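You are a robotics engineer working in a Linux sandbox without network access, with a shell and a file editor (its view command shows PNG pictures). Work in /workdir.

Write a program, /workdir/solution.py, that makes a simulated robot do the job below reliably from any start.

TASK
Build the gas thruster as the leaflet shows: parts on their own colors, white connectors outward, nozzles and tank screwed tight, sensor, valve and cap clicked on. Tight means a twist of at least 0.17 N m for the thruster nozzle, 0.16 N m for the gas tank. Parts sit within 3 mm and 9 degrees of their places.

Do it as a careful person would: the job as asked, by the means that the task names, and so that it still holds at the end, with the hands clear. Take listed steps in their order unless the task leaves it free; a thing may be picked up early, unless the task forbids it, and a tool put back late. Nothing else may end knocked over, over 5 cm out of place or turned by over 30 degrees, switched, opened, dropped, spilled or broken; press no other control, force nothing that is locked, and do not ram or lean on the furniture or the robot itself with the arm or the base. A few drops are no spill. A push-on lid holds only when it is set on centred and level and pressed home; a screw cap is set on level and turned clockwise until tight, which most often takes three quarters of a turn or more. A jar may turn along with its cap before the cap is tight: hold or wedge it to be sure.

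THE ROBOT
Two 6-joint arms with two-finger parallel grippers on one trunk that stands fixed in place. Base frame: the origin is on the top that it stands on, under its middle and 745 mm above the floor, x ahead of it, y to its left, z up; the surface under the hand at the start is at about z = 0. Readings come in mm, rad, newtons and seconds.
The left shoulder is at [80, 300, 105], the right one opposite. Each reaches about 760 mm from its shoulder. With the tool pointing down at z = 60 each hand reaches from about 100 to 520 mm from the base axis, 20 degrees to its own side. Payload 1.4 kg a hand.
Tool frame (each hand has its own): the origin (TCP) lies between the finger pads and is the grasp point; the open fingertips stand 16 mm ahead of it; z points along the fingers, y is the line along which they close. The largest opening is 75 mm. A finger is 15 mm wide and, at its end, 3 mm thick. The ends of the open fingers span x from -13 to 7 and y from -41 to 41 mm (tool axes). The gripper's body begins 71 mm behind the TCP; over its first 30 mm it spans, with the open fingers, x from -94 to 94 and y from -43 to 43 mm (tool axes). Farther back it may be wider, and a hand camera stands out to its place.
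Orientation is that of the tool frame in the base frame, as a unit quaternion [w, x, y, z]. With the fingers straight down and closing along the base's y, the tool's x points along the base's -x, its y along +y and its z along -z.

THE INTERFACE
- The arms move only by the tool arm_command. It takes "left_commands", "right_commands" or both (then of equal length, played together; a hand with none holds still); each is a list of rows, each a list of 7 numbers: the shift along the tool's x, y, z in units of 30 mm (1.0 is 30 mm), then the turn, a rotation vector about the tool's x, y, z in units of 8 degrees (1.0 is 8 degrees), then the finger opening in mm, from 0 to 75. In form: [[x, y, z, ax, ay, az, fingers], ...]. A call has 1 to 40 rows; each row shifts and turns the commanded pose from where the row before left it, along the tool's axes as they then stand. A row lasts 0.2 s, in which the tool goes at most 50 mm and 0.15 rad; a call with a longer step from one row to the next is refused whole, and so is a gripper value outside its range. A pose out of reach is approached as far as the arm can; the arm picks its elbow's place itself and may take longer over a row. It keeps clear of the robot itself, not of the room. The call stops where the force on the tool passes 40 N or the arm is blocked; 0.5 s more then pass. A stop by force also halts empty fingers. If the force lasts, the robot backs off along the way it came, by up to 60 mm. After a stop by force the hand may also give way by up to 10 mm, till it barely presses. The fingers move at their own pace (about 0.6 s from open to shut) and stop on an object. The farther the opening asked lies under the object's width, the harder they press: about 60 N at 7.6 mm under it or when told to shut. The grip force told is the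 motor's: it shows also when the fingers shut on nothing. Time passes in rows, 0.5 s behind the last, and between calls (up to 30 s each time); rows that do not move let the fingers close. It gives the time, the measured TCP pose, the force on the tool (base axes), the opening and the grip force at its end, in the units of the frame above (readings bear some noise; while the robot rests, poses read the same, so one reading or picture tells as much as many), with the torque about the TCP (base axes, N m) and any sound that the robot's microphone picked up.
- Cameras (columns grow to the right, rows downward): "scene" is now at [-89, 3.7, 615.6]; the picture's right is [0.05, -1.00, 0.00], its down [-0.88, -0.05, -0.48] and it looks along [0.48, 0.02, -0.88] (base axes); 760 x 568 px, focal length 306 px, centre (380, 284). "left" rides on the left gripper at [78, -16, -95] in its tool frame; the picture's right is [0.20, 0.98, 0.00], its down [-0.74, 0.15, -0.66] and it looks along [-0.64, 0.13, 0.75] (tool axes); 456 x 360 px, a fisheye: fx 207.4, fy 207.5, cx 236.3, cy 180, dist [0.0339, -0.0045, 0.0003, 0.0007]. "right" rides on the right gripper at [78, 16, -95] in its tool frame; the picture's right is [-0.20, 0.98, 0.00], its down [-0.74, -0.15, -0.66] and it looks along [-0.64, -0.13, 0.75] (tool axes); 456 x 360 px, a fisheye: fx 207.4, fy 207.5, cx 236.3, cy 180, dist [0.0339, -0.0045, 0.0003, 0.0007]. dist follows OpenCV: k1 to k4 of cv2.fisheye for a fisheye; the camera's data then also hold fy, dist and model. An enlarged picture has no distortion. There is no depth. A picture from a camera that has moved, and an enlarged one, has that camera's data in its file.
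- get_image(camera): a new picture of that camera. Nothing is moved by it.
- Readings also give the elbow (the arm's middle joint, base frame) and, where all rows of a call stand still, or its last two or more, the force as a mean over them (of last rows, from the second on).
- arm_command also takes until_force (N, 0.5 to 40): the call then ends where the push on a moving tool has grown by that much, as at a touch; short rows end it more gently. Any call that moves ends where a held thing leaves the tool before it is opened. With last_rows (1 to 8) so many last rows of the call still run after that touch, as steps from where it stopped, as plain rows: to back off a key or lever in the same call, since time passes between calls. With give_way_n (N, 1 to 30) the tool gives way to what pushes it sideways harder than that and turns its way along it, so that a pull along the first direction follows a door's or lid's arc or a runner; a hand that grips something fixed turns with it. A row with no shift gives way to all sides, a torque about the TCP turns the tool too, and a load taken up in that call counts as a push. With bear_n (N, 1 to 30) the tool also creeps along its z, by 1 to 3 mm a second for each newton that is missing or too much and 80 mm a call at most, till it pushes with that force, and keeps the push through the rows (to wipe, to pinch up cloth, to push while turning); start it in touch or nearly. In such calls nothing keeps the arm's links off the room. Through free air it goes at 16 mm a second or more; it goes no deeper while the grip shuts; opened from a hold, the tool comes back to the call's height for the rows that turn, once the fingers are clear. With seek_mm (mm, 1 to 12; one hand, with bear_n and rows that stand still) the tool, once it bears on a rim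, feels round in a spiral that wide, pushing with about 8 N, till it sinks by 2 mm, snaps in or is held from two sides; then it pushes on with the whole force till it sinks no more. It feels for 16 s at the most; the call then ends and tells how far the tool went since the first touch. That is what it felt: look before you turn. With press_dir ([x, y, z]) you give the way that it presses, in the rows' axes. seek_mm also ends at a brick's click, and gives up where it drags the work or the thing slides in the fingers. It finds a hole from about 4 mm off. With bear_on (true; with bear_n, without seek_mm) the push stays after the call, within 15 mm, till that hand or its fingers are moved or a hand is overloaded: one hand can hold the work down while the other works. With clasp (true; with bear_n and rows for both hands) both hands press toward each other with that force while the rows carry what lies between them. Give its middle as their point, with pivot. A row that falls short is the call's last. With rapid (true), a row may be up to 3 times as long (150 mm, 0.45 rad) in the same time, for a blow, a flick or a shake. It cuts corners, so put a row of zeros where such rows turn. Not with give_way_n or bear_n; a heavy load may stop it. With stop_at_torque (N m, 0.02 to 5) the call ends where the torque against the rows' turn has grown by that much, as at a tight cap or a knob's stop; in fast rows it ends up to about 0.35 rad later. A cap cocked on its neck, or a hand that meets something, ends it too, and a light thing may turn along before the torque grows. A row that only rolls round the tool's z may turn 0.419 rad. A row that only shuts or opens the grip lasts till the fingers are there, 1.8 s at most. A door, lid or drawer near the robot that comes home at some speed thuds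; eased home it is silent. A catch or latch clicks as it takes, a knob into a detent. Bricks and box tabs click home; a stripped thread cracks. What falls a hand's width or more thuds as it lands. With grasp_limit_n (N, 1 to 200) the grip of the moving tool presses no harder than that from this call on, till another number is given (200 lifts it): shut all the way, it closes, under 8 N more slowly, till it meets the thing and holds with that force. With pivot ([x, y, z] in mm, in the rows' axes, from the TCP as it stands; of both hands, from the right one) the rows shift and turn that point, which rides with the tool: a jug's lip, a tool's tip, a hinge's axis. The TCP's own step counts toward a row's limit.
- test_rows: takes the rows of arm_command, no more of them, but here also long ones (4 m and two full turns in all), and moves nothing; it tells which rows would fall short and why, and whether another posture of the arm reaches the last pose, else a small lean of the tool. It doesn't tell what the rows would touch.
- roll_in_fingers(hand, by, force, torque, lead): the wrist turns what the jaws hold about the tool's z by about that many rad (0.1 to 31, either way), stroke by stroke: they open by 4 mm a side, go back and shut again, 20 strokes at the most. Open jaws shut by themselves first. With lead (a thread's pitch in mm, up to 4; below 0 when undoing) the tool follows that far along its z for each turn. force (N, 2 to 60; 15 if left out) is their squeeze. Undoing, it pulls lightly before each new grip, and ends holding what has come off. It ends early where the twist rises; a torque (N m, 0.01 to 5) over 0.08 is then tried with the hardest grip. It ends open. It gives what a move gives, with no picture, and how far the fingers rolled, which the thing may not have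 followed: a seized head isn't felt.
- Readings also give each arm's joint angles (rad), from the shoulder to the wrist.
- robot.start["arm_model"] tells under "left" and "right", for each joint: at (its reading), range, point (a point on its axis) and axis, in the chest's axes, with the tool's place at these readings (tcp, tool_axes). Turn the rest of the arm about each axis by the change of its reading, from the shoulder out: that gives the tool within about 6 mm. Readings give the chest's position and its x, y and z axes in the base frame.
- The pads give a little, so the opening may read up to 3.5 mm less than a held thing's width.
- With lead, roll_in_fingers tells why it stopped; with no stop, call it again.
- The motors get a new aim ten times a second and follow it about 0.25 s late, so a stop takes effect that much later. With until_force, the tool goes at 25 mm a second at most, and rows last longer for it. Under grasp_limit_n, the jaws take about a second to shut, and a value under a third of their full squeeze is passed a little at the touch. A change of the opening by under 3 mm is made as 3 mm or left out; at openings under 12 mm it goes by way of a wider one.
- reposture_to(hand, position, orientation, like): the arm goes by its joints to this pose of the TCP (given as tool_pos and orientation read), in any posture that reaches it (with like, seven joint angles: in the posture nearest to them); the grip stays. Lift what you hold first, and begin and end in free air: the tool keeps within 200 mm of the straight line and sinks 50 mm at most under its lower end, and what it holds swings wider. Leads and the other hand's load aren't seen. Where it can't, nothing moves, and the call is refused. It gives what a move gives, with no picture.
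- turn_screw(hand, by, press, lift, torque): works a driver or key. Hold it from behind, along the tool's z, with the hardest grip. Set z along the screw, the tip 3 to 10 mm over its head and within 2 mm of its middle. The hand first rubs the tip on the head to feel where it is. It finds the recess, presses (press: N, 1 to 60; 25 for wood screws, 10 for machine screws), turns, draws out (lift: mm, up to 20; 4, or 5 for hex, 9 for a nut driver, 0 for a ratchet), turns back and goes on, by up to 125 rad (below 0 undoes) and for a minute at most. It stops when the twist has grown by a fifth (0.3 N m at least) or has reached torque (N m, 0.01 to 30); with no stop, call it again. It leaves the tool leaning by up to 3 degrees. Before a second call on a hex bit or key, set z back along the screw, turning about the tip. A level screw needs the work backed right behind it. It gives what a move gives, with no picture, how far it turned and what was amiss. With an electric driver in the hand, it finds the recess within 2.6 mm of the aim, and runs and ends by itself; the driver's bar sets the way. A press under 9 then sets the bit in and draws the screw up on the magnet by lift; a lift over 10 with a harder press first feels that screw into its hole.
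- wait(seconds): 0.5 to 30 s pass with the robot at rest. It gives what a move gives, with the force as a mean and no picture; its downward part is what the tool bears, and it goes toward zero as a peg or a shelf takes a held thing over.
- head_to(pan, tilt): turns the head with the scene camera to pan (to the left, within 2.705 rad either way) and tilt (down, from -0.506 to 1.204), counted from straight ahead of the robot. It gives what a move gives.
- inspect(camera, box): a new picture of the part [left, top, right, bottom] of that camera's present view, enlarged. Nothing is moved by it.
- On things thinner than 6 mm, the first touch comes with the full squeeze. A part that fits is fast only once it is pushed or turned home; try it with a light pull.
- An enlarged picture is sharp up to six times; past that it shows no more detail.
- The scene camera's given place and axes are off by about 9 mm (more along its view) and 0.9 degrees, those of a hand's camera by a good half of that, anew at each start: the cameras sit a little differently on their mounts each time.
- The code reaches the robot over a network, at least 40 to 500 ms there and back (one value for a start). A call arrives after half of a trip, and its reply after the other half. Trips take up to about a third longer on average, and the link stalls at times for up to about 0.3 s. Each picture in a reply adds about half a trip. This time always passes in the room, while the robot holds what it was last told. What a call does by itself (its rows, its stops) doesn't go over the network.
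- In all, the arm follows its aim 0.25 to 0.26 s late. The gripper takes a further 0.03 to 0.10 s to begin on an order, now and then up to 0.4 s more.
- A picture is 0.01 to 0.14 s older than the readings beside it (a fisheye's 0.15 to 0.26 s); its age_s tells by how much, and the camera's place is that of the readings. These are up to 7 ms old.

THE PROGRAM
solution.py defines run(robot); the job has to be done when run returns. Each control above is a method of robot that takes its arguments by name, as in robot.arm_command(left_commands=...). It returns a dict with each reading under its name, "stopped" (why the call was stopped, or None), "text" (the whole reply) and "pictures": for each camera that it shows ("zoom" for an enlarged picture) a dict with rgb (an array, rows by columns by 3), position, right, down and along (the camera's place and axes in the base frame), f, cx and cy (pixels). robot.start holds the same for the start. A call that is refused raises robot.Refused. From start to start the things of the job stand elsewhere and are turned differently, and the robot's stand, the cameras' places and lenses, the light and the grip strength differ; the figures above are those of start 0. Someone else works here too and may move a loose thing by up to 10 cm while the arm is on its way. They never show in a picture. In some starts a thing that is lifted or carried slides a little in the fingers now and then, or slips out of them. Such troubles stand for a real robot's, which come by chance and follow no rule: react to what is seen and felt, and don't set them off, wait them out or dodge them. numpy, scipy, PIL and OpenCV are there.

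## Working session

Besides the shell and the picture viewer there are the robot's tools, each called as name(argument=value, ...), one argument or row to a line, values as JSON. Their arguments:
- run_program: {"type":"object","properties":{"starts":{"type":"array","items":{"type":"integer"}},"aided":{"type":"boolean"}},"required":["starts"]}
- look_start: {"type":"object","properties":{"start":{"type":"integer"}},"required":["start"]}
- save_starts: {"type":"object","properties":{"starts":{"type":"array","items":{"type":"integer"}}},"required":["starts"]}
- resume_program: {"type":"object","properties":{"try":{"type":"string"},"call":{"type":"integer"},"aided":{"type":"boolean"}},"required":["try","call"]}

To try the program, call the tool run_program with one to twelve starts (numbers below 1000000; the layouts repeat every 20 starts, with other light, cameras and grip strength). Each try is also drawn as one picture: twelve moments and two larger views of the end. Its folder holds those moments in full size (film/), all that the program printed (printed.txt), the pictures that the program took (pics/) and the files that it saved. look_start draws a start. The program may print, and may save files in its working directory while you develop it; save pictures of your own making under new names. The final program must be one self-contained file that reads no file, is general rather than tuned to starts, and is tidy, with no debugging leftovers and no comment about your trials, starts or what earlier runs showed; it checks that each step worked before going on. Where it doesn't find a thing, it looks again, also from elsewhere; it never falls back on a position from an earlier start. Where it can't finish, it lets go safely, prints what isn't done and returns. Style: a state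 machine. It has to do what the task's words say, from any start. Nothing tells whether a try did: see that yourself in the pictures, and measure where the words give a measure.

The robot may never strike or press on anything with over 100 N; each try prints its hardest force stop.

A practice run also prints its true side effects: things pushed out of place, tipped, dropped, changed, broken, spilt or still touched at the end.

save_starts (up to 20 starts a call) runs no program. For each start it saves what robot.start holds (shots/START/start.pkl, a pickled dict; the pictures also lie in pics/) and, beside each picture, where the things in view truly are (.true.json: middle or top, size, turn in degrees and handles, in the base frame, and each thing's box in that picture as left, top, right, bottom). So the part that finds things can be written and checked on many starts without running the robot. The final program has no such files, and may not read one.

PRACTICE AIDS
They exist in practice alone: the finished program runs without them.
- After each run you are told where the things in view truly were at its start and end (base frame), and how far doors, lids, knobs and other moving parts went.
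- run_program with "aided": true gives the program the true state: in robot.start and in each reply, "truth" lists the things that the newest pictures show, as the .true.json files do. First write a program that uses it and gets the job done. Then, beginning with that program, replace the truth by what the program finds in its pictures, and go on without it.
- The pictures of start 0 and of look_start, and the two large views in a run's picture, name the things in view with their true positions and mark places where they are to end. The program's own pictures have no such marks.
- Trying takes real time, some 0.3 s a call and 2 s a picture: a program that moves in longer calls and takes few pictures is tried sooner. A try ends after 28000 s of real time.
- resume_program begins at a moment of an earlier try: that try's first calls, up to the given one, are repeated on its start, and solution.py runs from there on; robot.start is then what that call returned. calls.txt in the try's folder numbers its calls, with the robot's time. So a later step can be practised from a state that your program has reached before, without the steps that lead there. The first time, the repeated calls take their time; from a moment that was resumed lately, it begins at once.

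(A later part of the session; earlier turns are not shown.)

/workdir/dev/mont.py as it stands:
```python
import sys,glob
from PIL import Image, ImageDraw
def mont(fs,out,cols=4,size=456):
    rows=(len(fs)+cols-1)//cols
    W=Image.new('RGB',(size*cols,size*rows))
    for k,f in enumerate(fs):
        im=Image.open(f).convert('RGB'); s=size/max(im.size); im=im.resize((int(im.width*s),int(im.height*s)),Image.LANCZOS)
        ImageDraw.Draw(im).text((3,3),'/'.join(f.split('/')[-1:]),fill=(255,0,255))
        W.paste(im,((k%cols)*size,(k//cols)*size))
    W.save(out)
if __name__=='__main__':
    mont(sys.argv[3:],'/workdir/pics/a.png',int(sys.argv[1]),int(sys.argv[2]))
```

```bash
cd /workdir; f(){ tail -n +10 $1 | grep -v "\* arm_command {[^}]*} None {}" | sed -e 's/; the commanded pose is now the measured one//' -e "s/{'stop_at_torque': 0.15}//" | grep -v "regrip\|check left\|check right" | cut -c1-170; }; f runs/014_start16/log.txt | awk '!/ turn / || (++n%3==0)' | head -90; cat dev/fr.py dev/e5.py | cut -c1-220
```

```text
[20 38s] ==  blue coil 0 0 0 0.0
[31 53s] load blue coil s0.81 n79 gap 23.4 at [ 0.84  1.13 23.98] change [-0.13  1.14  1.02  0.32 -0.26  0.34]
[34 56s] load blue coil s0.71 n76 gap 23.4 at [ 0.74  1.25 23.52] change [-0.1   0.13 -0.45  0.17  0.25 -0.21]
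[35 59s] slid foot [-0.75  0.11 32.21] lean [ 0.29 -0.11] yaw 0.0 F [0.5, -0.4, 0.5] T [-0.05, -0.03, -0.01] gap 23.4
[40 65s] settled foot [-0.3  -0.1  34.89] lean [-0.02 -0.19] yaw -0.1 F [0.3, 0.6, -1.0] T [-0.02, -0.02, 0.01] gap 23.4
[42 68s] dither [ 0.6  -0.51 -3.39  4.95  0.87 -1.56] [ 0.28  0.17 -1.11  0.07 -0.   -0.12]
[43 71s]    again [-0.57 -2.27 -7.24  2.9  -0.26 -2.12] [-1.29 -0.7  -1.38 -0.34  0.3   0.03]
[45 75s] dither2 [-3.81  0.5  -8.74  4.49 -2.11 -1.44] [-1.49  0.37 -1.8  -0.24  0.1   0.13]
[46 78s]    again [-1.   -6.17  2.67 -3.13 -0.26 -0.77] [ 0.9  -0.38  0.11 -0.03  0.2  -0.13]
[48 81s] dither [ 0.13 -3.16 -1.78  2.07  1.84  2.47] [-0.09  0.08 -1.7  -0.03  0.2   0.13]
[49 84s]    again [ -0.8    0.73 -13.96   6.6   -0.26  -0.57] [-1.32 -0.92 -1.18 -0.24  0.1  -0.12]
[51 88s] dither2 [-1.96 -3.56 -4.6   0.97  0.81  0.42] [-1.28  0.08 -2.39 -0.24  0.35  0.13]
[52 91s]    again [-0.06 -0.11  1.96 -2.18  0.29  0.13] [ 1.06 -0.18  2.88  0.22 -0.31 -0.12]
[53 93s] down foot [ 0.41  0.77 32.58] lean [0.1  0.01] yaw 0.1 F [1.1, 0.4, 0.2] T [0.03, -0.03, 0.03] gap 23.4
[54 96s] pressed foot [ 0.6   0.77 31.91] lean [-0.8   0.27] yaw 0.1 F [2.3, 2.2, 7.1] T [0.0, 0.03, 0.0] gap 23.4
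[55 113s]    * arm_command {'bear_n': 5, 'press_dir': [0.0192, 0.0035, 0.9998], 'seek_mm': 4} None {'the right tool went since the first touch': [0.5, 0.4, -0.1]}
[55 113s] pressed foot [ 0.75 -1.1  30.9 ] lean [0.27 0.31] yaw -0.6 F [-1.1, -1.2, 7.7] T [-0.09, 0.06, 0.03] gap 23.4
[56 116s] pressed foot [ 0.92 -1.09 31.  ] lean [0.22 0.21] yaw -0.3 F [-2.4, -0.3, 6.8] T [-0.1, 0.11, -0.02] gap 23.4
[57 133s]    * arm_command {'bear_n': 5, 'press_dir': [0.0009, 0.0033, 1.0], 'seek_mm': 4} None {'the right tool went since the first touch': [0.3, 0.6, 0.0]}
[57 133s] pressed foot [ 1.61 -0.96 31.01] lean [0.56 0.8 ] yaw -0.1 F [-2.4, -1.1, 6.9] T [-0.13, 0.05, -0.05] gap 23.4
[58 134s] opened foot [10.15 -2.97 16.66] lean [-0.46  0.6 ] yaw -0.1 F [-0.9, -1.1, 2.2] T [-0.06, 0.02, -0.03] gap 32.4
[61 138s] seen 0.22735479960909058 [ 1.56  1.42 -0.26 -0.81 -0.55 -1.14] [([388.0, -36.0, 51.0], 59.0, 26, [32.0, 71.0])]
[61 138s] ==  nozzle 0 240 270 150.0
[72 153s] load nozzle s0.67 n80 gap 22.0 at [ 1.66  1.22 22.02] change [ 0.27  1.23  0.63 -0.01  0.09 -0.  ]
[75 160s] load nozzle s0.68 n83 gap 22.0 at [ 1.46  0.94 22.18] change [-0.2  -0.28  0.16 -0.01 -0.05  0.  ]
[76 163s] slid foot [ 2.15 -4.64 26.01] lean [-0.25  0.29] yaw 0.0 F [-2.2, 1.3, 10.1] T [-0.01, -0.03, -0.01] gap 22.0
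[81 172s] settled foot [-0.05  0.48 10.39] lean [-0.04 -0.23] yaw -0.2 F [3.6, 3.8, 2.0] T [-0.03, 0.05, 0.05] gap 21.2
[82 174s] pressed foot [ 0.4  -0.84  4.61] lean [-0.19 -0.31] yaw -0.2 F [2.8, 4.5, 3.8] T [-0.06, 0.17, 0.01] gap 21.2
[92 205s]    truth [('manifold', [384.0, -116.0, 24.0], -123.0, 0, [0.0, 47.0]), ('r nozzle', [382.0, -39.0, 61.0], -45.0, 3, [43.0, 79.0])]
[94 213s] turn 450 foot [-1.28 -0.02  3.1 ] lean [-0.29 -0.02] yaw -150.7 F [6.0, 5.4, 2.6] T [-0.04, 0.06, 0.05] gap 22.3
[101 234s]    truth [('manifold', [384.0, -115.0, 24.0], -124.0, 0, [0.0, 47.0]), ('r nozzle', [382.0, -38.0, 61.0], 23.0, 4, [43.0, 79.0])]
[107 257s] turn 900 foot [-2.52  2.75  2.79] lean [-0.41 -0.02] yaw -150.5 F [2.5, 1.3, 0.4] T [-0.04, 0.02, 0.05] gap 22.7
[110 263s]    truth [('manifold', [384.0, -115.0, 24.0], -124.0, 0, [0.0, 47.0]), ('r nozzle', [382.0, -38.0, 61.0], 83.0, 4, [43.0, 79.0])]
[119 290s]    truth [('manifold', [384.0, -114.0, 24.0], -124.0, 0, [0.0, 47.0]), ('r nozzle', [382.0, -38.0, 61.0], 151.0, 4, [43.0, 79.0])]
[121 299s] turn 1350 foot [-1.63  2.25 -1.94] lean [-0.28  0.67] yaw -150.8 F [-2.1, -2.2, 0.9] T [0.22, -0.02, 0.07] gap 21.2
[128 323s]    truth [('manifold', [383.0, -111.0, 24.0], -126.0, 0, [0.0, 47.0]), ('r nozzle', [383.0, -35.0, 59.0], -128.0, 0, [42.0, 76.0])]
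[134 346s] turn 1802 foot [-6.43  0.98  0.2 ] lean [0.04 0.08] yaw -151.4 F [7.3, 7.0, 1.9] T [-0.38, 0.09, 0.07] gap 21.2
[137 353s]    truth [('manifold', [380.0, -109.0, 24.0], -127.0, 0, [0.0, 47.0]), ('r nozzle', [382.0, -33.0, 58.0], -69.0, 0, [41.0, 75.0])]
[146 383s]    truth [('manifold', [379.0, -109.0, 24.0], -131.0, 0, [0.0, 47.0]), ('r nozzle', [386.0, -33.0, 57.0], 1.0, 0, [40.0, 74.0])]
[148 393s] turn 2253 foot [-7.    3.26  0.06] lean [ 0.14 -0.26] yaw -151.6 F [10.7, 10.3, 3.2] T [-0.66, 0.19, 0.07] gap 22.3
[155 415s]    truth [('manifold', [374.0, -107.0, 24.0], -134.0, 0, [0.0, 47.0]), ('r nozzle', [385.0, -32.0, 56.0], 64.0, 0, [39.0, 73.0])]
[157 418s] opened foot [-4.84 -1.28 -0.94] lean [-0.18 -0.22] yaw -0.9 F [1.7, 1.3, 0.2] T [0.08, -0.04, -0.03] gap 32.4
[160 422s] seen 0.09600681364295426 [ 5.22  0.84  5.75  1.58 -5.21  0.  ] [([384.0, -34.0, 56.0], 64.0, 0, [39.0, 73.0])]
[161 422s] no way cap
[161 422s] ==  filter 0 330 150 0.0
[170 436s] load filter s0.78 n27 gap 10.4 at [-0.19  0.79 38.01] change [-0.56  0.77  1.63  0.03  0.3   0.  ]
[173 440s] load filter s0.89 n32 gap 10.4 at [ 0.27  1.21 37.25] change [ 0.46  0.42 -0.76 -0.36 -0.17 -0.  ]
[174 442s] slid foot [ 3.75 -1.6  17.54] lean [-0.65  0.28] yaw 0.0 F [-2.9, -0.5, -1.7] T [0.01, 0.03, -0.02] gap 10.4
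[179 449s] settled foot [-1.03 -0.34 13.95] lean [ 0.26 -0.04] yaw 0.1 F [4.6, 4.6, 0.3] T [-0.07, 0.05, -0.05] gap 10.4
[180 451s] pressed foot [-0.12 -0.16 -1.47] lean [-0.47 -0.03] yaw -0.0 F [1.8, 0.6, 4.0] T [-0.05, 0.02, -0.01] gap 10.4
[181 453s] opened foot [-1.22  0.29 -4.61] lean [ 0.18 -0.13] yaw -0.0 F [0.1, -1.1, 0.8] T [-0.03, 0.02, 0.01] gap 20.5
[184 456s] seen 0.8543470078183688 [-0.04 -1.18  0.07 -0.11 -0.19  0.  ] [([373.0, -109.0, 32.0], 47.0, 0, [14.0, 50.0])]
[184 456s] ==  tank 12 210 210 150.0
[195 474s] load tank s0.83 n168 gap 46.8 at [12.93  1.31 60.71] change [ 0.66  1.17 -2.05 -0.11  0.7   0.  ]
[198 478s] load tank s0.70 n142 gap 46.8 at [15.73  1.31 61.28] change [ 2.8  -0.    0.57 -0.13  2.51  0.  ]
[199 481s] slid foot [ 1.95  0.57 38.2 ] lean [-0.01 -0.17] yaw -0.1 F [-4.7, -1.3, -5.5] T [0.02, 0.01, -0.07] gap 46.8
[204 488s] settled foot [-1.08  0.74 35.99] lean [-0.13 -0.  ] yaw -0.4 F [3.1, 1.7, -0.6] T [-0.01, 0.06, -0.03] gap 46.8
[205 491s] pressed foot [-1.73  0.42 15.07] lean [ 0.32 -0.1 ] yaw -0.2 F [3.0, 1.6, 4.2] T [-0.07, 0.14, 0.02] gap 46.8
[206 508s]    * arm_command {'bear_n': 5, 'press_dir': [0.276, 0.0078, 0.9611], 'seek_mm': 4} None {'the right tool went since the first touch': [-1.9, 0.7, 0.1]}
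[206 508s] pressed foot [-3.4  -1.58 14.16] lean [ 2.23 -1.75] yaw -0.3 F [-3.0, -3.0, 7.1] T [-0.11, 0.12, 0.08] gap 46.8
[207 512s] pressed foot [-3.47 -1.65 14.16] lean [ 2.23 -1.75] yaw -0.3 F [-2.4, -3.8, 8.3] T [-0.16, 0.1, 0.04] gap 46.8
[208 529s]    * arm_command {'bear_n': 5, 'press_dir': [0.2928, 0.0486, 0.9549], 'seek_mm': 4} None {'the right tool went since the first touch': [0.7, 0.3, -0.1]}
[208 529s] pressed foot [-3.19 -0.22 14.38] lean [ 2.   -1.27] yaw -1.3 F [0.8, 0.0, 7.1] T [-0.19, 0.19, 0.03] gap 46.8
[215 555s] turn 299 foot [-0.11  8.74 15.9 ] lean [-1.96 -1.1 ] yaw -150.9 F [0.5, -0.2, -0.1] T [-0.05, -0.07, 0.03] gap 0.0
[218 562s]    truth [('manifold', [368.0, -111.0, 24.0], -134.0, 0, [0.0, 47.0]), ('gas tank', [355.0, -122.0, 67.0], 107.0, 21, [8.0, 126.0])]
[227 591s]    truth [('manifold', [367.0, -111.0, 24.0], -134.0, 0, [0.0, 47.0]), ('gas tank', [357.0, -126.0, 67.0], 108.0, 22, [7.0, 127.0])]
[229 598s] turn 749 foot [-3.07  5.73 12.24] lean [-0.93 -0.47] yaw -151.3 F [1.4, 2.1, 0.6] T [0.01, -0.04, 0.05] gap 0.0
[236 620s]    truth [('manifold', [366.0, -111.0, 24.0], -134.0, 0, [0.0, 47.0]), ('gas tank', [359.0, -128.0, 68.0], 106.0, 22, [8.0, 128.0])]
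[242 642s] turn 1199 foot [-3.04  3.73 12.43] lean [-0.94 -0.37] yaw -151.3 F [2.3, 3.0, 0.5] T [0.0, -0.06, 0.07] gap 0.0
[245 649s]    truth [('manifold', [366.0, -112.0, 24.0], -134.0, 0, [0.0, 47.0]), ('gas tank', [362.0, -130.0, 68.0], 98.0, 22, [10.0, 127.0])]
[254 678s]    truth [('manifold', [366.0, -112.0, 24.0], -134.0, 0, [0.0, 47.0]), ('gas tank', [361.0, -129.0, 67.0], 74.0, 22, [11.0, 123.0])]
[256 687s] turn 1649 foot [-1.59  3.43 10.05] lean [-1.64  0.04] yaw -151.4 F [-0.8, -0.1, -1.2] T [0.05, -0.09, 0.07] gap 0.0
[263 708s]    truth [('manifold', [365.0, -112.0, 24.0], -134.0, 0, [0.0, 47.0]), ('gas tank', [358.0, -128.0, 67.0], 76.0, 21, [10.0, 125.0])]
[269 730s] turn 2099 foot [-2.52  2.64  8.75] lean [-1.71  0.3 ] yaw -150.9 F [6.7, 4.7, 1.7] T [-0.09, 0.04, 0.09] gap 0.0
[272 736s]    truth [('manifold', [365.0, -112.0, 24.0], -134.0, 0, [0.0, 47.0])]
[281 765s]    truth [('manifold', [365.0, -112.0, 24.0], -134.0, 0, [0.0, 47.0])]
[283 768s] opened foot [-4.39 -4.02  5.75] lean [ 1.65 -1.22] yaw -1.4 F [-1.8, 0.5, -0.4] T [0.01, 0.0, -0.01] gap 55.8
[286 772s] seen 0.08161761715765853 [-3.67 -1.25 19.52  5.3  -2.04 -0.03] []
[287 772s] ==  collar 0 30 90 0.0
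[299 792s] load collar s0.70 n172 gap 54.4 at [-0.07  0.99 23.07] change [-2.27  1.12 -0.34  0.79 -2.66  0.  ]
[302 798s] load collar s0.97 n236 gap 54.4 at [ 0.23  1.18 22.84] change [ 0.3   0.19 -0.24 -1.01  2.95  0.  ]
[303 801s] slid foot [-0.   -1.67 79.07] lean [0.22 0.62] yaw -0.0 F [0.4, 0.2, 2.0] T [0.01, -0.01, 0.03] gap 54.4
[308 806s] settled foot [-0.49 -1.11 80.02] lean [-0.06  0.11] yaw 0.3 F [2.1, 0.5, 0.6] T [0.03, 0.02, 0.02] gap 54.4
[309 812s] pressed foot [ 0.06 -0.82 78.29] lean [ 0.14 -1.09] yaw 0.3 F [1.9, 0.8, 8.5] T [-0.29, 0.0, -0.05] gap 54.4
[310 829s]    * arm_command {'bear_n': 5, 'press_dir': [0.0218, -0.0271, 0.9994], 'seek_mm': 4} None {'the right tool went since the first touch': [-1.1, -0.1, 0.4]}
[310 829s] pressed foot [-1.16 -1.81 78.3 ] lean [ 1.27 -1.87] yaw 0.2 F [-1.5, -2.7, 5.7] T [-0.17, 0.01, 0.04] gap 54.4
[311 835s] pressed foot [-1.55 -2.12 78.29] lean [ 1.27 -1.87] yaw 0.3 F [0.9, -1.1, 8.1] T [-0.23, 0.03, 0.05] gap 54.4
[312 852s]    * arm_command {'bear_n': 5, 'press_dir': [0.0104, -0.0486, 0.9988], 'seek_mm': 4} None {'the right tool went since the first touch': [-0.1, -0.9, 0.1]}
[312 852s] pressed foot [ 1.55 -2.12 78.32] lean [ 2.54 -1.27] yaw 0.3 F [5.4, 3.4, 12.2] T [-0.2, 0.2, -0.02] gap 54.4
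[313 853s] opened foot [ 5.75 -3.94 68.16] lean [ 1.8  -0.21] yaw 0.2 F [-4.2, -0.9, 2.3] T [-0.03, 0.09, -0.03] gap 64.4
exec(open('/workdir/dev/lib.py').read())
sys.path.insert(0,'dev'); import base
st=pickle.load(open('shots/0/start.pkl','rb')); C=Chain(st,'right')
O=pickle.load(open('runs/007_start0/fr.pkl','rb'))
qc=C.solve(np.array([pose(p,R) for p,R,r,t in O]))[0]; qm=np.array([np.array(r['right_joint angles'])[JOINTS] for p,R,r,t in O])
W=np.full((1200,1800,3),255,np.uint8)
for j in range(6):
    for a,sl in enumerate((slice(0,len(O)//2),slice(len(O)//2,None))):
        m=qc[sl,j].mean()
        for q,c in((qc,(255,0,0)),(qm,(0,0,255))):
            pts=np.int32([[a*900+10+i*16,100+200*j-(v-m)*2500] for i,v in enumerate(q[sl,j])]); cv2.polylines(W,[pts],0,c,1)
            for p in pts: cv2.circle(W,tuple(p),2,c,-1)
cv2.imwrite('pics/b.png',W)
print(np.percentile((qc-qm)*1000,[5,25,50,75,95],axis=0))
def run(robot):
    b=B(robot); rng=np.random.default_rng(2); h='right'; K=Kin(robot.start,h)
    def rep(h,p,R):
        x,y,z,w=Rot.from_matrix(R).as_quat()
        try:
            r=b.call('reposture_to',hand=h,position=[float(v) for v in p],orientation=[float(v) for v in(w,x,y,z)]); print('REP',r['text'][:150].replace('\n',' | ')); b.show(h,'rep',R); return True
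        except robot.Refused as e: print('refused',str(e)[:200]); return False
    p,R=pose(b.r,h); rep(h,p,R)
    out=[]
    for p0,R0 in(([350,-300,120],down()),([270,-100,125],down(.8)@rotv([0,0,1.0]))):
        p=np.array(p0,float); R=R0; rep(h,p,R)
        b.call('wait',seconds=1); out.append((p,R,dict(b.r),'rep'))
        for i in range(45):
            d=rng.normal(size=3)*rng.choice([.7,2,5]); w=rng.normal(size=3)*np.radians(rng.choice([0,0,.5,1.5]))
            d-=.15*(p-p0); p1=p+d; R1=rotv(w)@R
            b.cmd(h,rows_to(p,R,p1,R1,75)); p,R=p1,R1; out.append((p,R,dict(b.r),'mv'))
            if i%5==0: b.call('wait',seconds=1.5); out.append((p,R,dict(b.r),'wait'))
    pickle.dump([(p,R,{k:v for k,v in r.items() if k not in('pictures','truth')},t) for p,R,r,t in out],open('fr.pkl','wb'))
    rep('left',[250,330,150],down()@rotv([0,-.2,0]))
    sc=b.call('get_image',camera='scene')['pictures']['scene']
    for g in(75,24):
        for roll in(0,np.pi/2,-np.pi/2,.8):
            R=down(np.radians(60))@rotv([0,-np.radians(80),0])@rotv([0,0,roll]); p=np.array([270,40,300.])
            if rep(h,p,R):
                b.cmd(h,[[0,0,0,0,0,0,g]]*4); p,R=pose(b.r,h)
                u,v=project(sc,p+R@[-15,0,-55])[0]
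                b.call('inspect',camera='scene',box=[int(u-100),int(v-75),int(u+100),int(v+75)])
    rep(h,[330,-250,140],down())
    for g in(75,48,24,12,0):
        b.cmd(h,[[0,0,0,0,0,0,g]]*5); p,R=pose(b.r,h)
        zoom(b,h,p+R@[0,0,0],85)
    b.call('get_image',camera=h)
    b.save()
```

```bash
cd /workdir; R=runs/014_start16; grep "check right" $R/log.txt | cut -c1-150 | head -14; python3 dev/mont.py 3 520 $R/o_0033.jpg $R/o_0034.jpg $R/o_0022.jpg $R/o_0195.jpg $R/o_0198.jpg $R/o_0197.jpg
```

```text
[6 9s] check right manifold s0.80 n344 moved [-0.17  0.09 -1.49] local [-0.03  0.02 -0.04 -0.01 -0.1  -0.01]
[8 16s] check right manifold s0.95 n403 moved [ 0.04 -0.11  0.79] local [ 0.03 -0.03  0.14  0.04  0.03  0.  ]
[10 19s] check right manifold s0.92 n332 moved [-0.07 -0.1   0.96] local [-0.02  0.26 -0.1   0.04  0.46 -0.01]
[12 22s] check right manifold s0.93 n388 moved [-0.37 -0.12 -0.69] local [-0.32  0.59  0.47  0.04  0.16  0.01]
[14 28s] check right manifold s0.90 n363 moved [-0.05 -0.03 -0.09] local [-0.15 -0.99  0.16 -0.03  0.16 -0.17]
[16 31s] check right manifold s0.86 n357 moved [ 0.   -0.   -0.01] local [ 0.32 -0.26  0.01 -0.07 -0.02 -0.1 ]
[18 34s] check right manifold s0.84 n342 moved [-0. -0. -0.] local [-0.    0.05 -0.2   0.02  0.07  0.07]
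[20 38s] check right manifold s0.88 n381 moved [ 0.  0. -0.] local [ 0.04 -0.11  0.04  0.   -0.06 -0.06]
[22 41s] check right blue coil s0.91 n133 moved [-0.31  0.12  0.02] local [ 0.11  0.07 -0.61 -0.09 -0.13  0.07]
[33 56s] check right manifold s0.87 n345 moved [-0.09 -0.13  0.02] local [-0.01 -0.84  0.   -0.04 -0.   -0.06]
[63 142s] check right nozzle s0.83 n150 moved [-0.28 -0.1   0.  ] local [-0.07 -0.05 -0.19 -0.07  0.01  0.09]
[74 160s] check right manifold s0.78 n375 moved [-0.04 -0.02 -0.04] local [ 0.26 -0.54 -0.18  0.06 -0.09 -0.06]
[161 422s] check right manifold s0.80 n491 moved [-10.49   7.5  -10.24] local [ 0.26  0.14  0.77  0.13 -0.25 -0.01]
[163 428s] check right filter s0.78 n61 moved [ 0.03  0.4  -0.  ] local [ 0.14  0.26 -0.33 -0.09 -0.05  0.09]
```

View /workdir/pics/a.png

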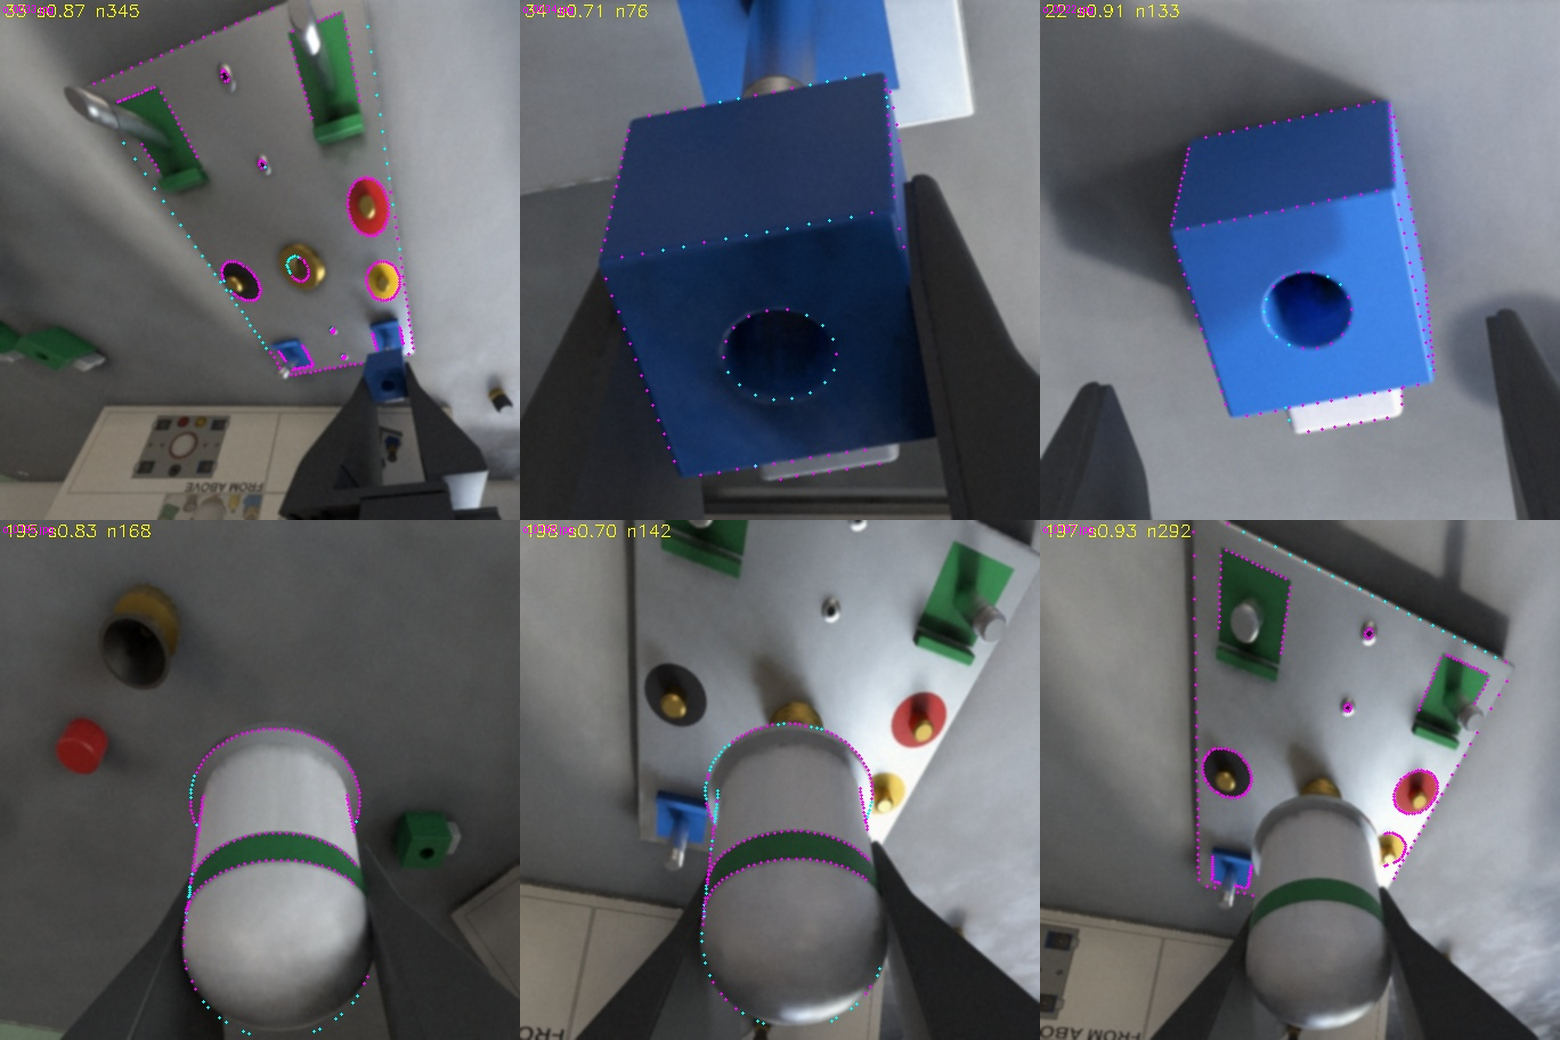

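```bash
cd /workdir; wc -l src/*.py dev/*.py; ls runs | tail -30; cat dev/mk.sh
```

```text
    10 src/00_header.py
    72 src/10_geometry.py
   185 src/20_shapes.py
   137 src/25_parts.py
   154 src/30_vision.py
   117 src/40_kinematics.py
   233 src/50_robot.py
   165 src/60_world.py
   195 src/80_planning.py
   105 src/85_handling.py
    17 dev/aid.py
    78 dev/base.py
    24 dev/cal0.py
    33 dev/cal1.py
    49 dev/cal2.py
    29 dev/e1.py
    61 dev/e10.py
    17 dev/e11.py
    88 dev/e12.py
    21 dev/e2.py
    32 dev/e3.py
    38 dev/e4.py
    33 dev/e5.py
    23 dev/e6.py
    16 dev/e7.py
    35 dev/e8.py
    21 dev/e9.py
    14 dev/fr.py
    99 dev/geo0.py
    33 dev/grip0.py
    16 dev/grip1.py
    11 dev/k0.py
    24 dev/k1.py
    25 dev/lib.py
    12 dev/mont.py
    27 dev/p0.py
    55 dev/prof.py
    16 dev/self0.py
    15 dev/self1.py
    25 dev/self2.py
    25 dev/self3.py
     7 dev/self4.py
    45 dev/trace.py
     7 dev/util.py
  2444 total
002_start0
003_start0
004_start0
005_start0
006_start0
006_start12
006_start26
007_start0
008_start0
009_start0
010_start2
011_start2
012_start10
012_start2
013_start0
014_start14
014_start16
014_start7
#!/bin/bash
cd /workdir; cat src/*.py "$@" > solution.py && (cd /tmp && python3 -c "import sys; sys.path.insert(0,'/workdir'); import solution" ) && wc -l solution.py
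```

```bash
cd /workdir; cat src/00_header.py src/10_geometry.py src/20_shapes.py src/25_parts.py
```

```text
import itertools
import math
from dataclasses import dataclass, field

import cv2
import numpy as np
from scipy.ndimage import gaussian_filter1d
from scipy.spatial import ConvexHull
from scipy.spatial.transform import Rotation

# ---------------------------------------------------------------- geometry
# Lengths are in mm, angles in rad. A pose is a 4 x 4 matrix in the base frame.

UP = np.array([0.0, 0.0, 1.0])


def unit(v):
    return v / (np.linalg.norm(v, axis=-1, keepdims=True) + 1e-12)


def rotation(vector):
    return cv2.Rodrigues(np.array(vector, float))[0]


def rotation_vector(matrix):
    return Rotation.from_matrix(matrix).as_rotvec()


def pose(position=(0, 0, 0), matrix=np.eye(3)):
    result = np.eye(4)
    result[:3, :3], result[:3, 3] = matrix, position
    return result


def upright(x, y, z=0.0, yaw=0.0):
    return pose((x, y, z), rotation((0, 0, yaw)))


def inverse(frame):
    return pose(-frame[:3, :3].T @ frame[:3, 3], frame[:3, :3].T)


def carry(frame, points):
    return np.asarray(points, float) @ frame[:3, :3].T + frame[:3, 3]


def shifted(frame, shift):
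    return pose(frame[:3, 3] + shift, frame[:3, :3])


def nudged(frame, twist):
    """The frame shifted by twist[:3] and turned about its own origin by twist[3:]."""
    return pose(frame[:3, 3] + twist[:3], rotation(twist[3:]) @ frame[:3, :3])


def difference(frame, reference):
    """The twist that nudges the reference onto the frame."""
    turn = rotation_vector(frame[:3, :3] @ reference[:3, :3].T)
    return np.concatenate([frame[:3, 3] - reference[:3, 3], turn])


def yaw_of(frame):
    return math.atan2(frame[1, 0], frame[0, 0])


def lean_of(frame):
    return math.acos(np.clip(frame[2, 2], -1, 1))


def wrap(angle):
    return (angle + math.pi) % math.tau - math.pi


def heading(angle):
    return np.array([math.cos(angle), math.sin(angle), 0.0])


def spread(position, degrees):
    """Standard deviations of a twist; either argument may be one value or three."""
    return np.concatenate([np.ones(3) * position, np.ones(3) * np.radians(degrees)])


# ---------------------------------------------------------------- shapes
# An edge has a contrast: the direction in RGB in which its inner side stands out.

ANY = (0.0, 0.0, 0.0)
DARK = (-0.4, -0.4, -0.4)
BRIGHT = (0.4, 0.4, 0.4)
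BLUE = (-1.0, 0.0, 1.0)
GREEN = (-1.0, 1.4, -0.4)
RED = (1.0, -0.7, -0.3)
YELLOW = (0.6, 0.4, -1.0)
ORANGE = (1.0, -0.2, -0.8)
BRASS = (0.7, 0.3, -1.0)


def edge_rows(points, tangents, outward, contrast):
    """Edge samples as rows of point, tangent, outward direction and contrast."""
    columns = np.broadcast_arrays(points, tangents, outward, np.array(contrast, float))
    return np.hstack(columns).astype(float)


def ring(centre, radius, contrast, outward=None, step=1.6):
    angles = np.linspace(0, math.tau, max(8, int(math.tau * radius / step)), endpoint=False)
    spokes = np.stack([np.cos(angles), np.sin(angles), 0 * angles], 1)
    return edge_rows(centre + radius * spokes, np.cross(UP, spokes),
                     spokes if outward is None else outward, contrast)


def stroke(start, end, outward, contrast, step=1.6):
    start, end = np.array(start, float), np.array(end, float)
    count = max(2, int(np.linalg.norm(end - start) / step))
    points = start + (np.arange(count)[:, None] + 0.5) / count * (end - start)
    return edge_rows(points, unit(end - start), np.array(outward, float), contrast)


class Lathe:
    """A round solid, from (radius, z, contrast of the flank that follows) going up."""

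    def __init__(self, profile, centre=(0, 0)):
        self.centre = np.array([*centre, 0.0])
        self.profile = profile
        radii, levels = [p[0] for p in profile], [p[1] for p in profile]
        self.levels = np.linspace(levels[0] + 0.1, levels[-1] - 0.1,
                                  int((levels[-1] - levels[0]) / 1.2) + 2)
        self.radii = np.interp(self.levels, levels, radii)

    def hides(self, eye, points, margin):
        points = points - self.centre
        sight = eye - self.centre - points
        part = (self.levels - points[:, 2:]) / (sight[:, 2:] + 1e-9)
        off = np.hypot(points[:, :1] + part * sight[:, :1], points[:, 1:2] + part * sight[:, 1:2])
        return ((part > 1e-3) & (part < 1) & (off < self.radii + margin)).any(1)

    def outline(self, eye):
        eye = eye - self.centre
        reach, bearing = math.hypot(eye[0], eye[1]) + 1e-6, math.atan2(eye[1], eye[0])
        rows = []
        for (r0, z0, contrast), (r1, z1, _) in zip(self.profile, self.profile[1:]):
            if contrast is None or z1 - z0 < 0.3:
                continue
            slope = (r1 - r0) / (z1 - z0)
            cosine = (r0 + slope * (eye[2] - z0)) / reach
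            if abs(cosine) > 0.97:
                continue
            for side in (-1, 1):
                out = heading(bearing + side * math.acos(cosine))
                rows.append(stroke(self.centre + r0 * out + z0 * UP, self.centre + r1 * out + z1 * UP,
                                   out - slope * UP, contrast))
        return rows


class Block:
    """A box with rounded edges, from its low and high corner."""

    def __init__(self, low, high, contrast=None, crease=None, rounding=0.7):
        self.low, self.high = np.array(low, float), np.array(high, float)
        self.contrast, self.crease, self.rounding = contrast, crease, rounding

    def hides(self, eye, points, margin):
        margin = margin - self.rounding / 2
        sight = eye - points + 1e-9
        first, second = (self.low - margin - points) / sight, (self.high + margin - points) / sight
        enter, leave = np.minimum(first, second).max(1), np.maximum(first, second).min(1)
        return (enter < leave) & (leave > 0) & (enter < 1)

    def outline(self, eye):
        rows, axes = [], np.eye(3)
        if self.contrast is None:
            return rows
        middle, half = (self.low + self.high) / 2, (self.high - self.low) / 2 - self.rounding
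        for along, sign_a, sign_b in itertools.product(range(3), (-1, 1), (-1, 1)):
            faces = sign_a * axes[along - 1], sign_b * axes[along - 2]
            centre = middle + (faces[0] + faces[1]) * half
            seen = [face @ unit(eye - centre) > 0.02 for face in faces]
            if not any(seen) or (all(seen) and self.crease is None):
                continue
            out = unit(faces[0] + faces[1])
            if not all(seen):
                normal = unit(np.cross(axes[along], eye - centre))
                out = normal * np.sign(normal @ out)
            centre, span = centre + self.rounding * out, (half[along] - 0.5) * axes[along]
            rows.append(stroke(centre - span, centre + span, faces[0] if all(seen) else out,
                               self.crease if all(seen) else self.contrast))
        return rows


class Hull:
    """A convex solid that only hides what lies behind it."""

    def __init__(self, corners):
        self.planes = np.unique(ConvexHull(corners).equations.round(6), axis=0)

    def hides(self, eye, points, margin):
        heights = points @ self.planes[:, :3].T + self.planes[:, 3] - margin
        rates = (eye - points) @ self.planes[:, :3].T + 1e-9
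        enter = np.where(rates < 0, -heights / rates, 0).max(1)
        leave = np.where(rates > 0, -heights / rates, 1).min(1)
        return np.maximum(enter, 0) < np.minimum(leave, 1)


class Shape:
    """Solids, and the edges that are marked on them."""

    def __init__(self, solids, marks=()):
        self.solids, self.marks = solids, list(marks)

    def hides(self, frame, eye, points, margin):
        local = inverse(frame)
        eye, points = carry(local, eye), carry(local, points)
        return np.any([solid.hides(eye, points, margin) for solid in self.solids], 0)

    def edges(self, frame, eye, blockers=()):
        """Points, normals across the line of sight and contrasts of the edges in view."""
        local_eye = carry(inverse(frame), eye)
        rows = np.vstack(self.marks + [r for solid in self.solids for r in solid.outline(local_eye)])
        points, turn = carry(frame, rows[:, :3]), frame[:3, :3].T
        normals = unit(np.cross(rows[:, 3:6] @ turn, points - eye))
        normals *= np.sign(np.sum(normals * (rows[:, 6:9] @ turn), 1) + 1e-9)[:, None]
        hidden = self.hides(frame, eye, points, -0.3)
        for shape, place in blockers:
            hidden |= shape.hides(place, eye, points, 1.0)
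        return points[~hidden], normals[~hidden], rows[~hidden, 9:]


class Group:
    """Shapes that are seen as one, each with its place in the group."""

    def __init__(self, members):
        self.members = members

    def edges(self, frame, eye, blockers=()):
        placed = [(shape, frame @ place) for shape, place in self.members]
        edges = [shape.edges(place, eye, [*blockers, *placed[:index], *placed[index + 1:]])
                 for index, (shape, place) in enumerate(placed)]
        return [np.vstack(column) for column in zip(*edges)]


@dataclass
class Bulk:
    """Room that a thing takes up: a box whose upright edges are grown by a radius."""
    frame: np.ndarray
    half: np.ndarray
    radius: float = 0.0

    def at(self, frame):
        return Bulk(frame @ self.frame, self.half, self.radius)

    def distance(self, points):
        x, y, z = np.moveaxis(np.abs((points - self.frame[:3, 3]) @ self.frame[:3, :3]) - self.half, -1, 0)
        return corner_distance(corner_distance(x, y) - self.radius, z)


def corner_distance(first, second):
    outside = np.sqrt(np.maximum(first, 0) ** 2 + np.maximum(second, 0) ** 2)
    return outside + np.minimum(np.maximum(first, second), 0)


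def box(low, high):
    low, high = np.array(low, float), np.array(high, float)
    return Bulk(pose((low + high) / 2), (high - low) / 2)


def column(radius, low, high, centre=(0, 0)):
    return Bulk(pose((*centre, (low + high) / 2)), np.array([0, 0, (high - low) / 2]), radius)


# ---------------------------------------------------------------- the kit

PLATE_TOP = 14.0
STEMS = {"blue": [(-62, -44), (-62, 44)], "green": [(62, -44), (62, 44)]}
STUDS = {"valve": (0, 50), "sensor": (-19, -50), "cap": (19, -50)}


def manifold_shape():
    """The manifold, with its origin in the middle of its underside."""
    top = PLATE_TOP
    solids = [Block((-80, -65, 0), (80, 65, top)), Lathe([(12, top, None), (12, top + 14, None)])]
    marks = [ring((0, 0, top + 14), 6.4, DARK)]
    for colour, contrast in (("blue", BLUE), ("green", GREEN)):
        for x, y in STEMS[colour]:
            out = np.sign(x)
            solids.append(Lathe([(4.2, top, None), (4.2, top + 33, None)], (x, y)))
            fence = sorted((45.5 * out, 49.3 * out))
            solids.append(Block((fence[0], y - 12, top), (fence[1], y + 12, top + 6)))
            marks.append(stroke((x + 12 * out, y - 11, top), (x + 12 * out, y + 11, top),
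                                (out, 0, 0), contrast))
            marks += [stroke((x - 9 * out, y + 12 * side, top), (x + 11 * out, y + 12 * side, top),
                             (0, side, 0), contrast) for side in (-1, 1)]
    for name, contrast in (("valve", DARK), ("sensor", YELLOW), ("cap", RED)):
        solids.append(Lathe([(4.6, top, None), (4.6, top + 10, None)], STUDS[name]))
        marks.append(ring((*STUDS[name], top), 12, contrast))
    marks += [ring((x, 0, top + 1.3), 1.35, DARK) for x in (-70, -45, 45, 70)]
    for side in (-1, 1):
        marks.append(stroke((-77, 64.6 * side, top), (77, 64.6 * side, top), (0, side, 0), BRIGHT, 5))
        marks.append(stroke((79.6 * side, -62, top), (79.6 * side, 62, top), (side, 0, 0), BRIGHT, 5))
    return Shape(solids, marks)


def coil_shape(colour):
    """A coil, with its connector toward +x."""
    return Shape([Block((-12, -12, 0), (12, 12, 24), colour, ANY), Block((11, -7, 3), (21, 7, 16), BRIGHT)],
                 [ring((0, 0, 24), 4.7, DARK)])


def plug_shape(foot, body, shoulder, top, joint=None):
    """A part that clicks on: a foot, a coloured body and a chamfer up to the top (radius, z)."""
    marks = [ring((0, 0, 0), 8.95, foot), ring((0, 0, top[1]), top[0], ANY),
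             ring((0, 0, 11), 8.95, joint, -UP) if joint else ring((0, 0, shoulder), 8.95, ANY)]
    return Shape([Lathe([(8.95, 0, foot), (8.95, 11, body), (8.95, shoulder, body), (*top, None)])], marks)


def nozzle_shape():
    return Shape([Lathe([(11.8, 0, BRASS), (11.8, 12, None), (6, 12.01, ANY), (12, 34, None)])],
                 [ring((0, 0, 0), 11.8, BRASS), ring((0, 0, 12), 11.8, ANY),
                  ring((0, 0, 34), 12, ANY), ring((0, 0, 34), 10.3, DARK)])


def filter_shape():
    return Shape([Lathe([(5, 0, None), (6, 1, ANY), (6, 35, None), (5, 36, None)])],
                 [ring((0, 0, 1), 6, ANY), ring((0, 0, 35), 6, ANY)])


def tank_shape():
    dome = [(24 * math.cos(a), 74 + 24 * math.sin(a), ANY) for a in np.radians(range(0, 90, 11))]
    return Shape([Lathe([(16, 0, None), (16, 16, None), (28, 16.01, None), (28, 20, None),
                         (24, 20.01, ANY), *dome])],
                 [ring((0, 0, 20), 28, ANY), ring((0, 0, 59.5), 24.1, GREEN, -UP),
                  ring((0, 0, 68.5), 24.1, GREEN, UP)])


def collar_shape():
    return Shape([Lathe([(27.9, 0, ORANGE), (27.9, 28, None)])],
                 [ring((0, 0, 0), 27.9, ORANGE), ring((0, 0, 28), 27.9, ANY), ring((0, 0, 28), 24.4, ANY)])


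@dataclass(eq=False)
class Kind:
    name: str
    shape: Shape
    width: float  # between the fingers
    height: float
    levels: tuple = ()  # heights at which it may be gripped; the first suits fitting it
    bulks: list = None
    round: bool = True

    def __post_init__(self):
        self.bulks = self.bulks or [column(self.width / 2, 0, self.height)]


def coil_kind(name, colour):
    return Kind(name, coil_shape(colour), 24, 24, (14, 20),
                [box((-12, -12, 0), (12, 12, 24)), box((12, -7, 3), (21, 7, 16))], round=False)


MANIFOLD = Kind("manifold", manifold_shape(), 24, 47, round=False, bulks=[
    box((-80, -65, 0), (80, 65, PLATE_TOP)), column(12, 0, 28),
    *[column(4.5, 0, 47, place) for places in STEMS.values() for place in places],
    *[column(4.5, 0, 24, place) for place in STUDS.values()]])
BLUE_COIL, GREEN_COIL = coil_kind("blue coil", BLUE), coil_kind("green coil", GREEN)
NOZZLE = Kind("nozzle", nozzle_shape(), 24, 34, (15, 30))
CAP = Kind("cap", plug_shape(RED, RED, 18, (8, 19)), 18, 19, (14,))
VALVE = Kind("valve", plug_shape(BRASS, DARK, 24, (6, 28), (-0.8, -0.5, 0.3)), 18, 28, (16, 22))
SENSOR = Kind("sensor", plug_shape(ANY, YELLOW, 30, (7, 33), YELLOW), 18, 33, (18, 27))
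FILTER = Kind("filter", filter_shape(), 12, 36, (30,))
TANK = Kind("tank", tank_shape(), 48, 98, (58,), [column(24, 0, 98), column(28, 0, 20)])
COLLAR = Kind("collar", collar_shape(), 56, 28, (20, 25))


# ---------------------------------------------------------------- the hand

PAD = 6.0  # how far ahead of the TCP the pads take a part
FINGER = [(16, -4, 2.5), (-8, -27, 7), (-52, -70, 25), (-62, -95, 26)]  # z, back edge's x, thickness
FINGER_FRONT = 7.0
FINGER_SHAPES = {side: Shape([Hull([(x, side * y, z) for z, back, thickness in pair
                                    for x in (back, FINGER_FRONT) for y in (0, thickness)])
                              for pair in zip(FINGER, FINGER[1:])]) for side in (-1, 1)}
BODY_SHAPE = Shape([Block((-95, -48, -130), (7, 48, -62))])


def hand_balls(opening, camera):
    """Balls (x, y, z, radius) that fill the hand, in the tool's frame."""
    levels, backs, thicknesses = np.array(FINGER[::-1]).T
    balls, z = [], 14.0
    while z > -64:
        radius, back = max(2, np.interp(z, levels, thicknesses) / 2), np.interp(z, levels, backs)
        count = 2 + int((FINGER_FRONT - back - 2 * radius) / max(6, 1.4 * radius))
        balls += [(x, side * (opening / 2 + radius), z, radius) for side in (-1, 1)
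                  for x in np.linspace(FINGER_FRONT - radius, back + radius, count)]
        z -= max(4, 0.9 * radius)
    balls += [(x, y, -80, 18) for x in (-78, -55, -32, -9) for y in (-30, 0, 30)]
    balls += [(-44, 0, -115, 36), (-44, 0, -150, 36)]
    centre = carry(camera, (0, 0, -13))
    balls += [(*(part * centre + (1 - part) * np.array([-20, 0, -120])), 12) for part in (0.25, 0.5, 0.75)]
    return np.array(balls + [(*centre, 21)])


def part_balls(kind):
    """Small balls over a part's flank and ends, in its own frame."""
    radius = (kind.bulks[-1].radius or 14) - 2
    return np.array([(*(radius * heading(angle) + z * UP), 2) for angle in np.arange(8) * math.tau / 8
                     for z in (2, kind.height / 2, kind.height - 2)])
```

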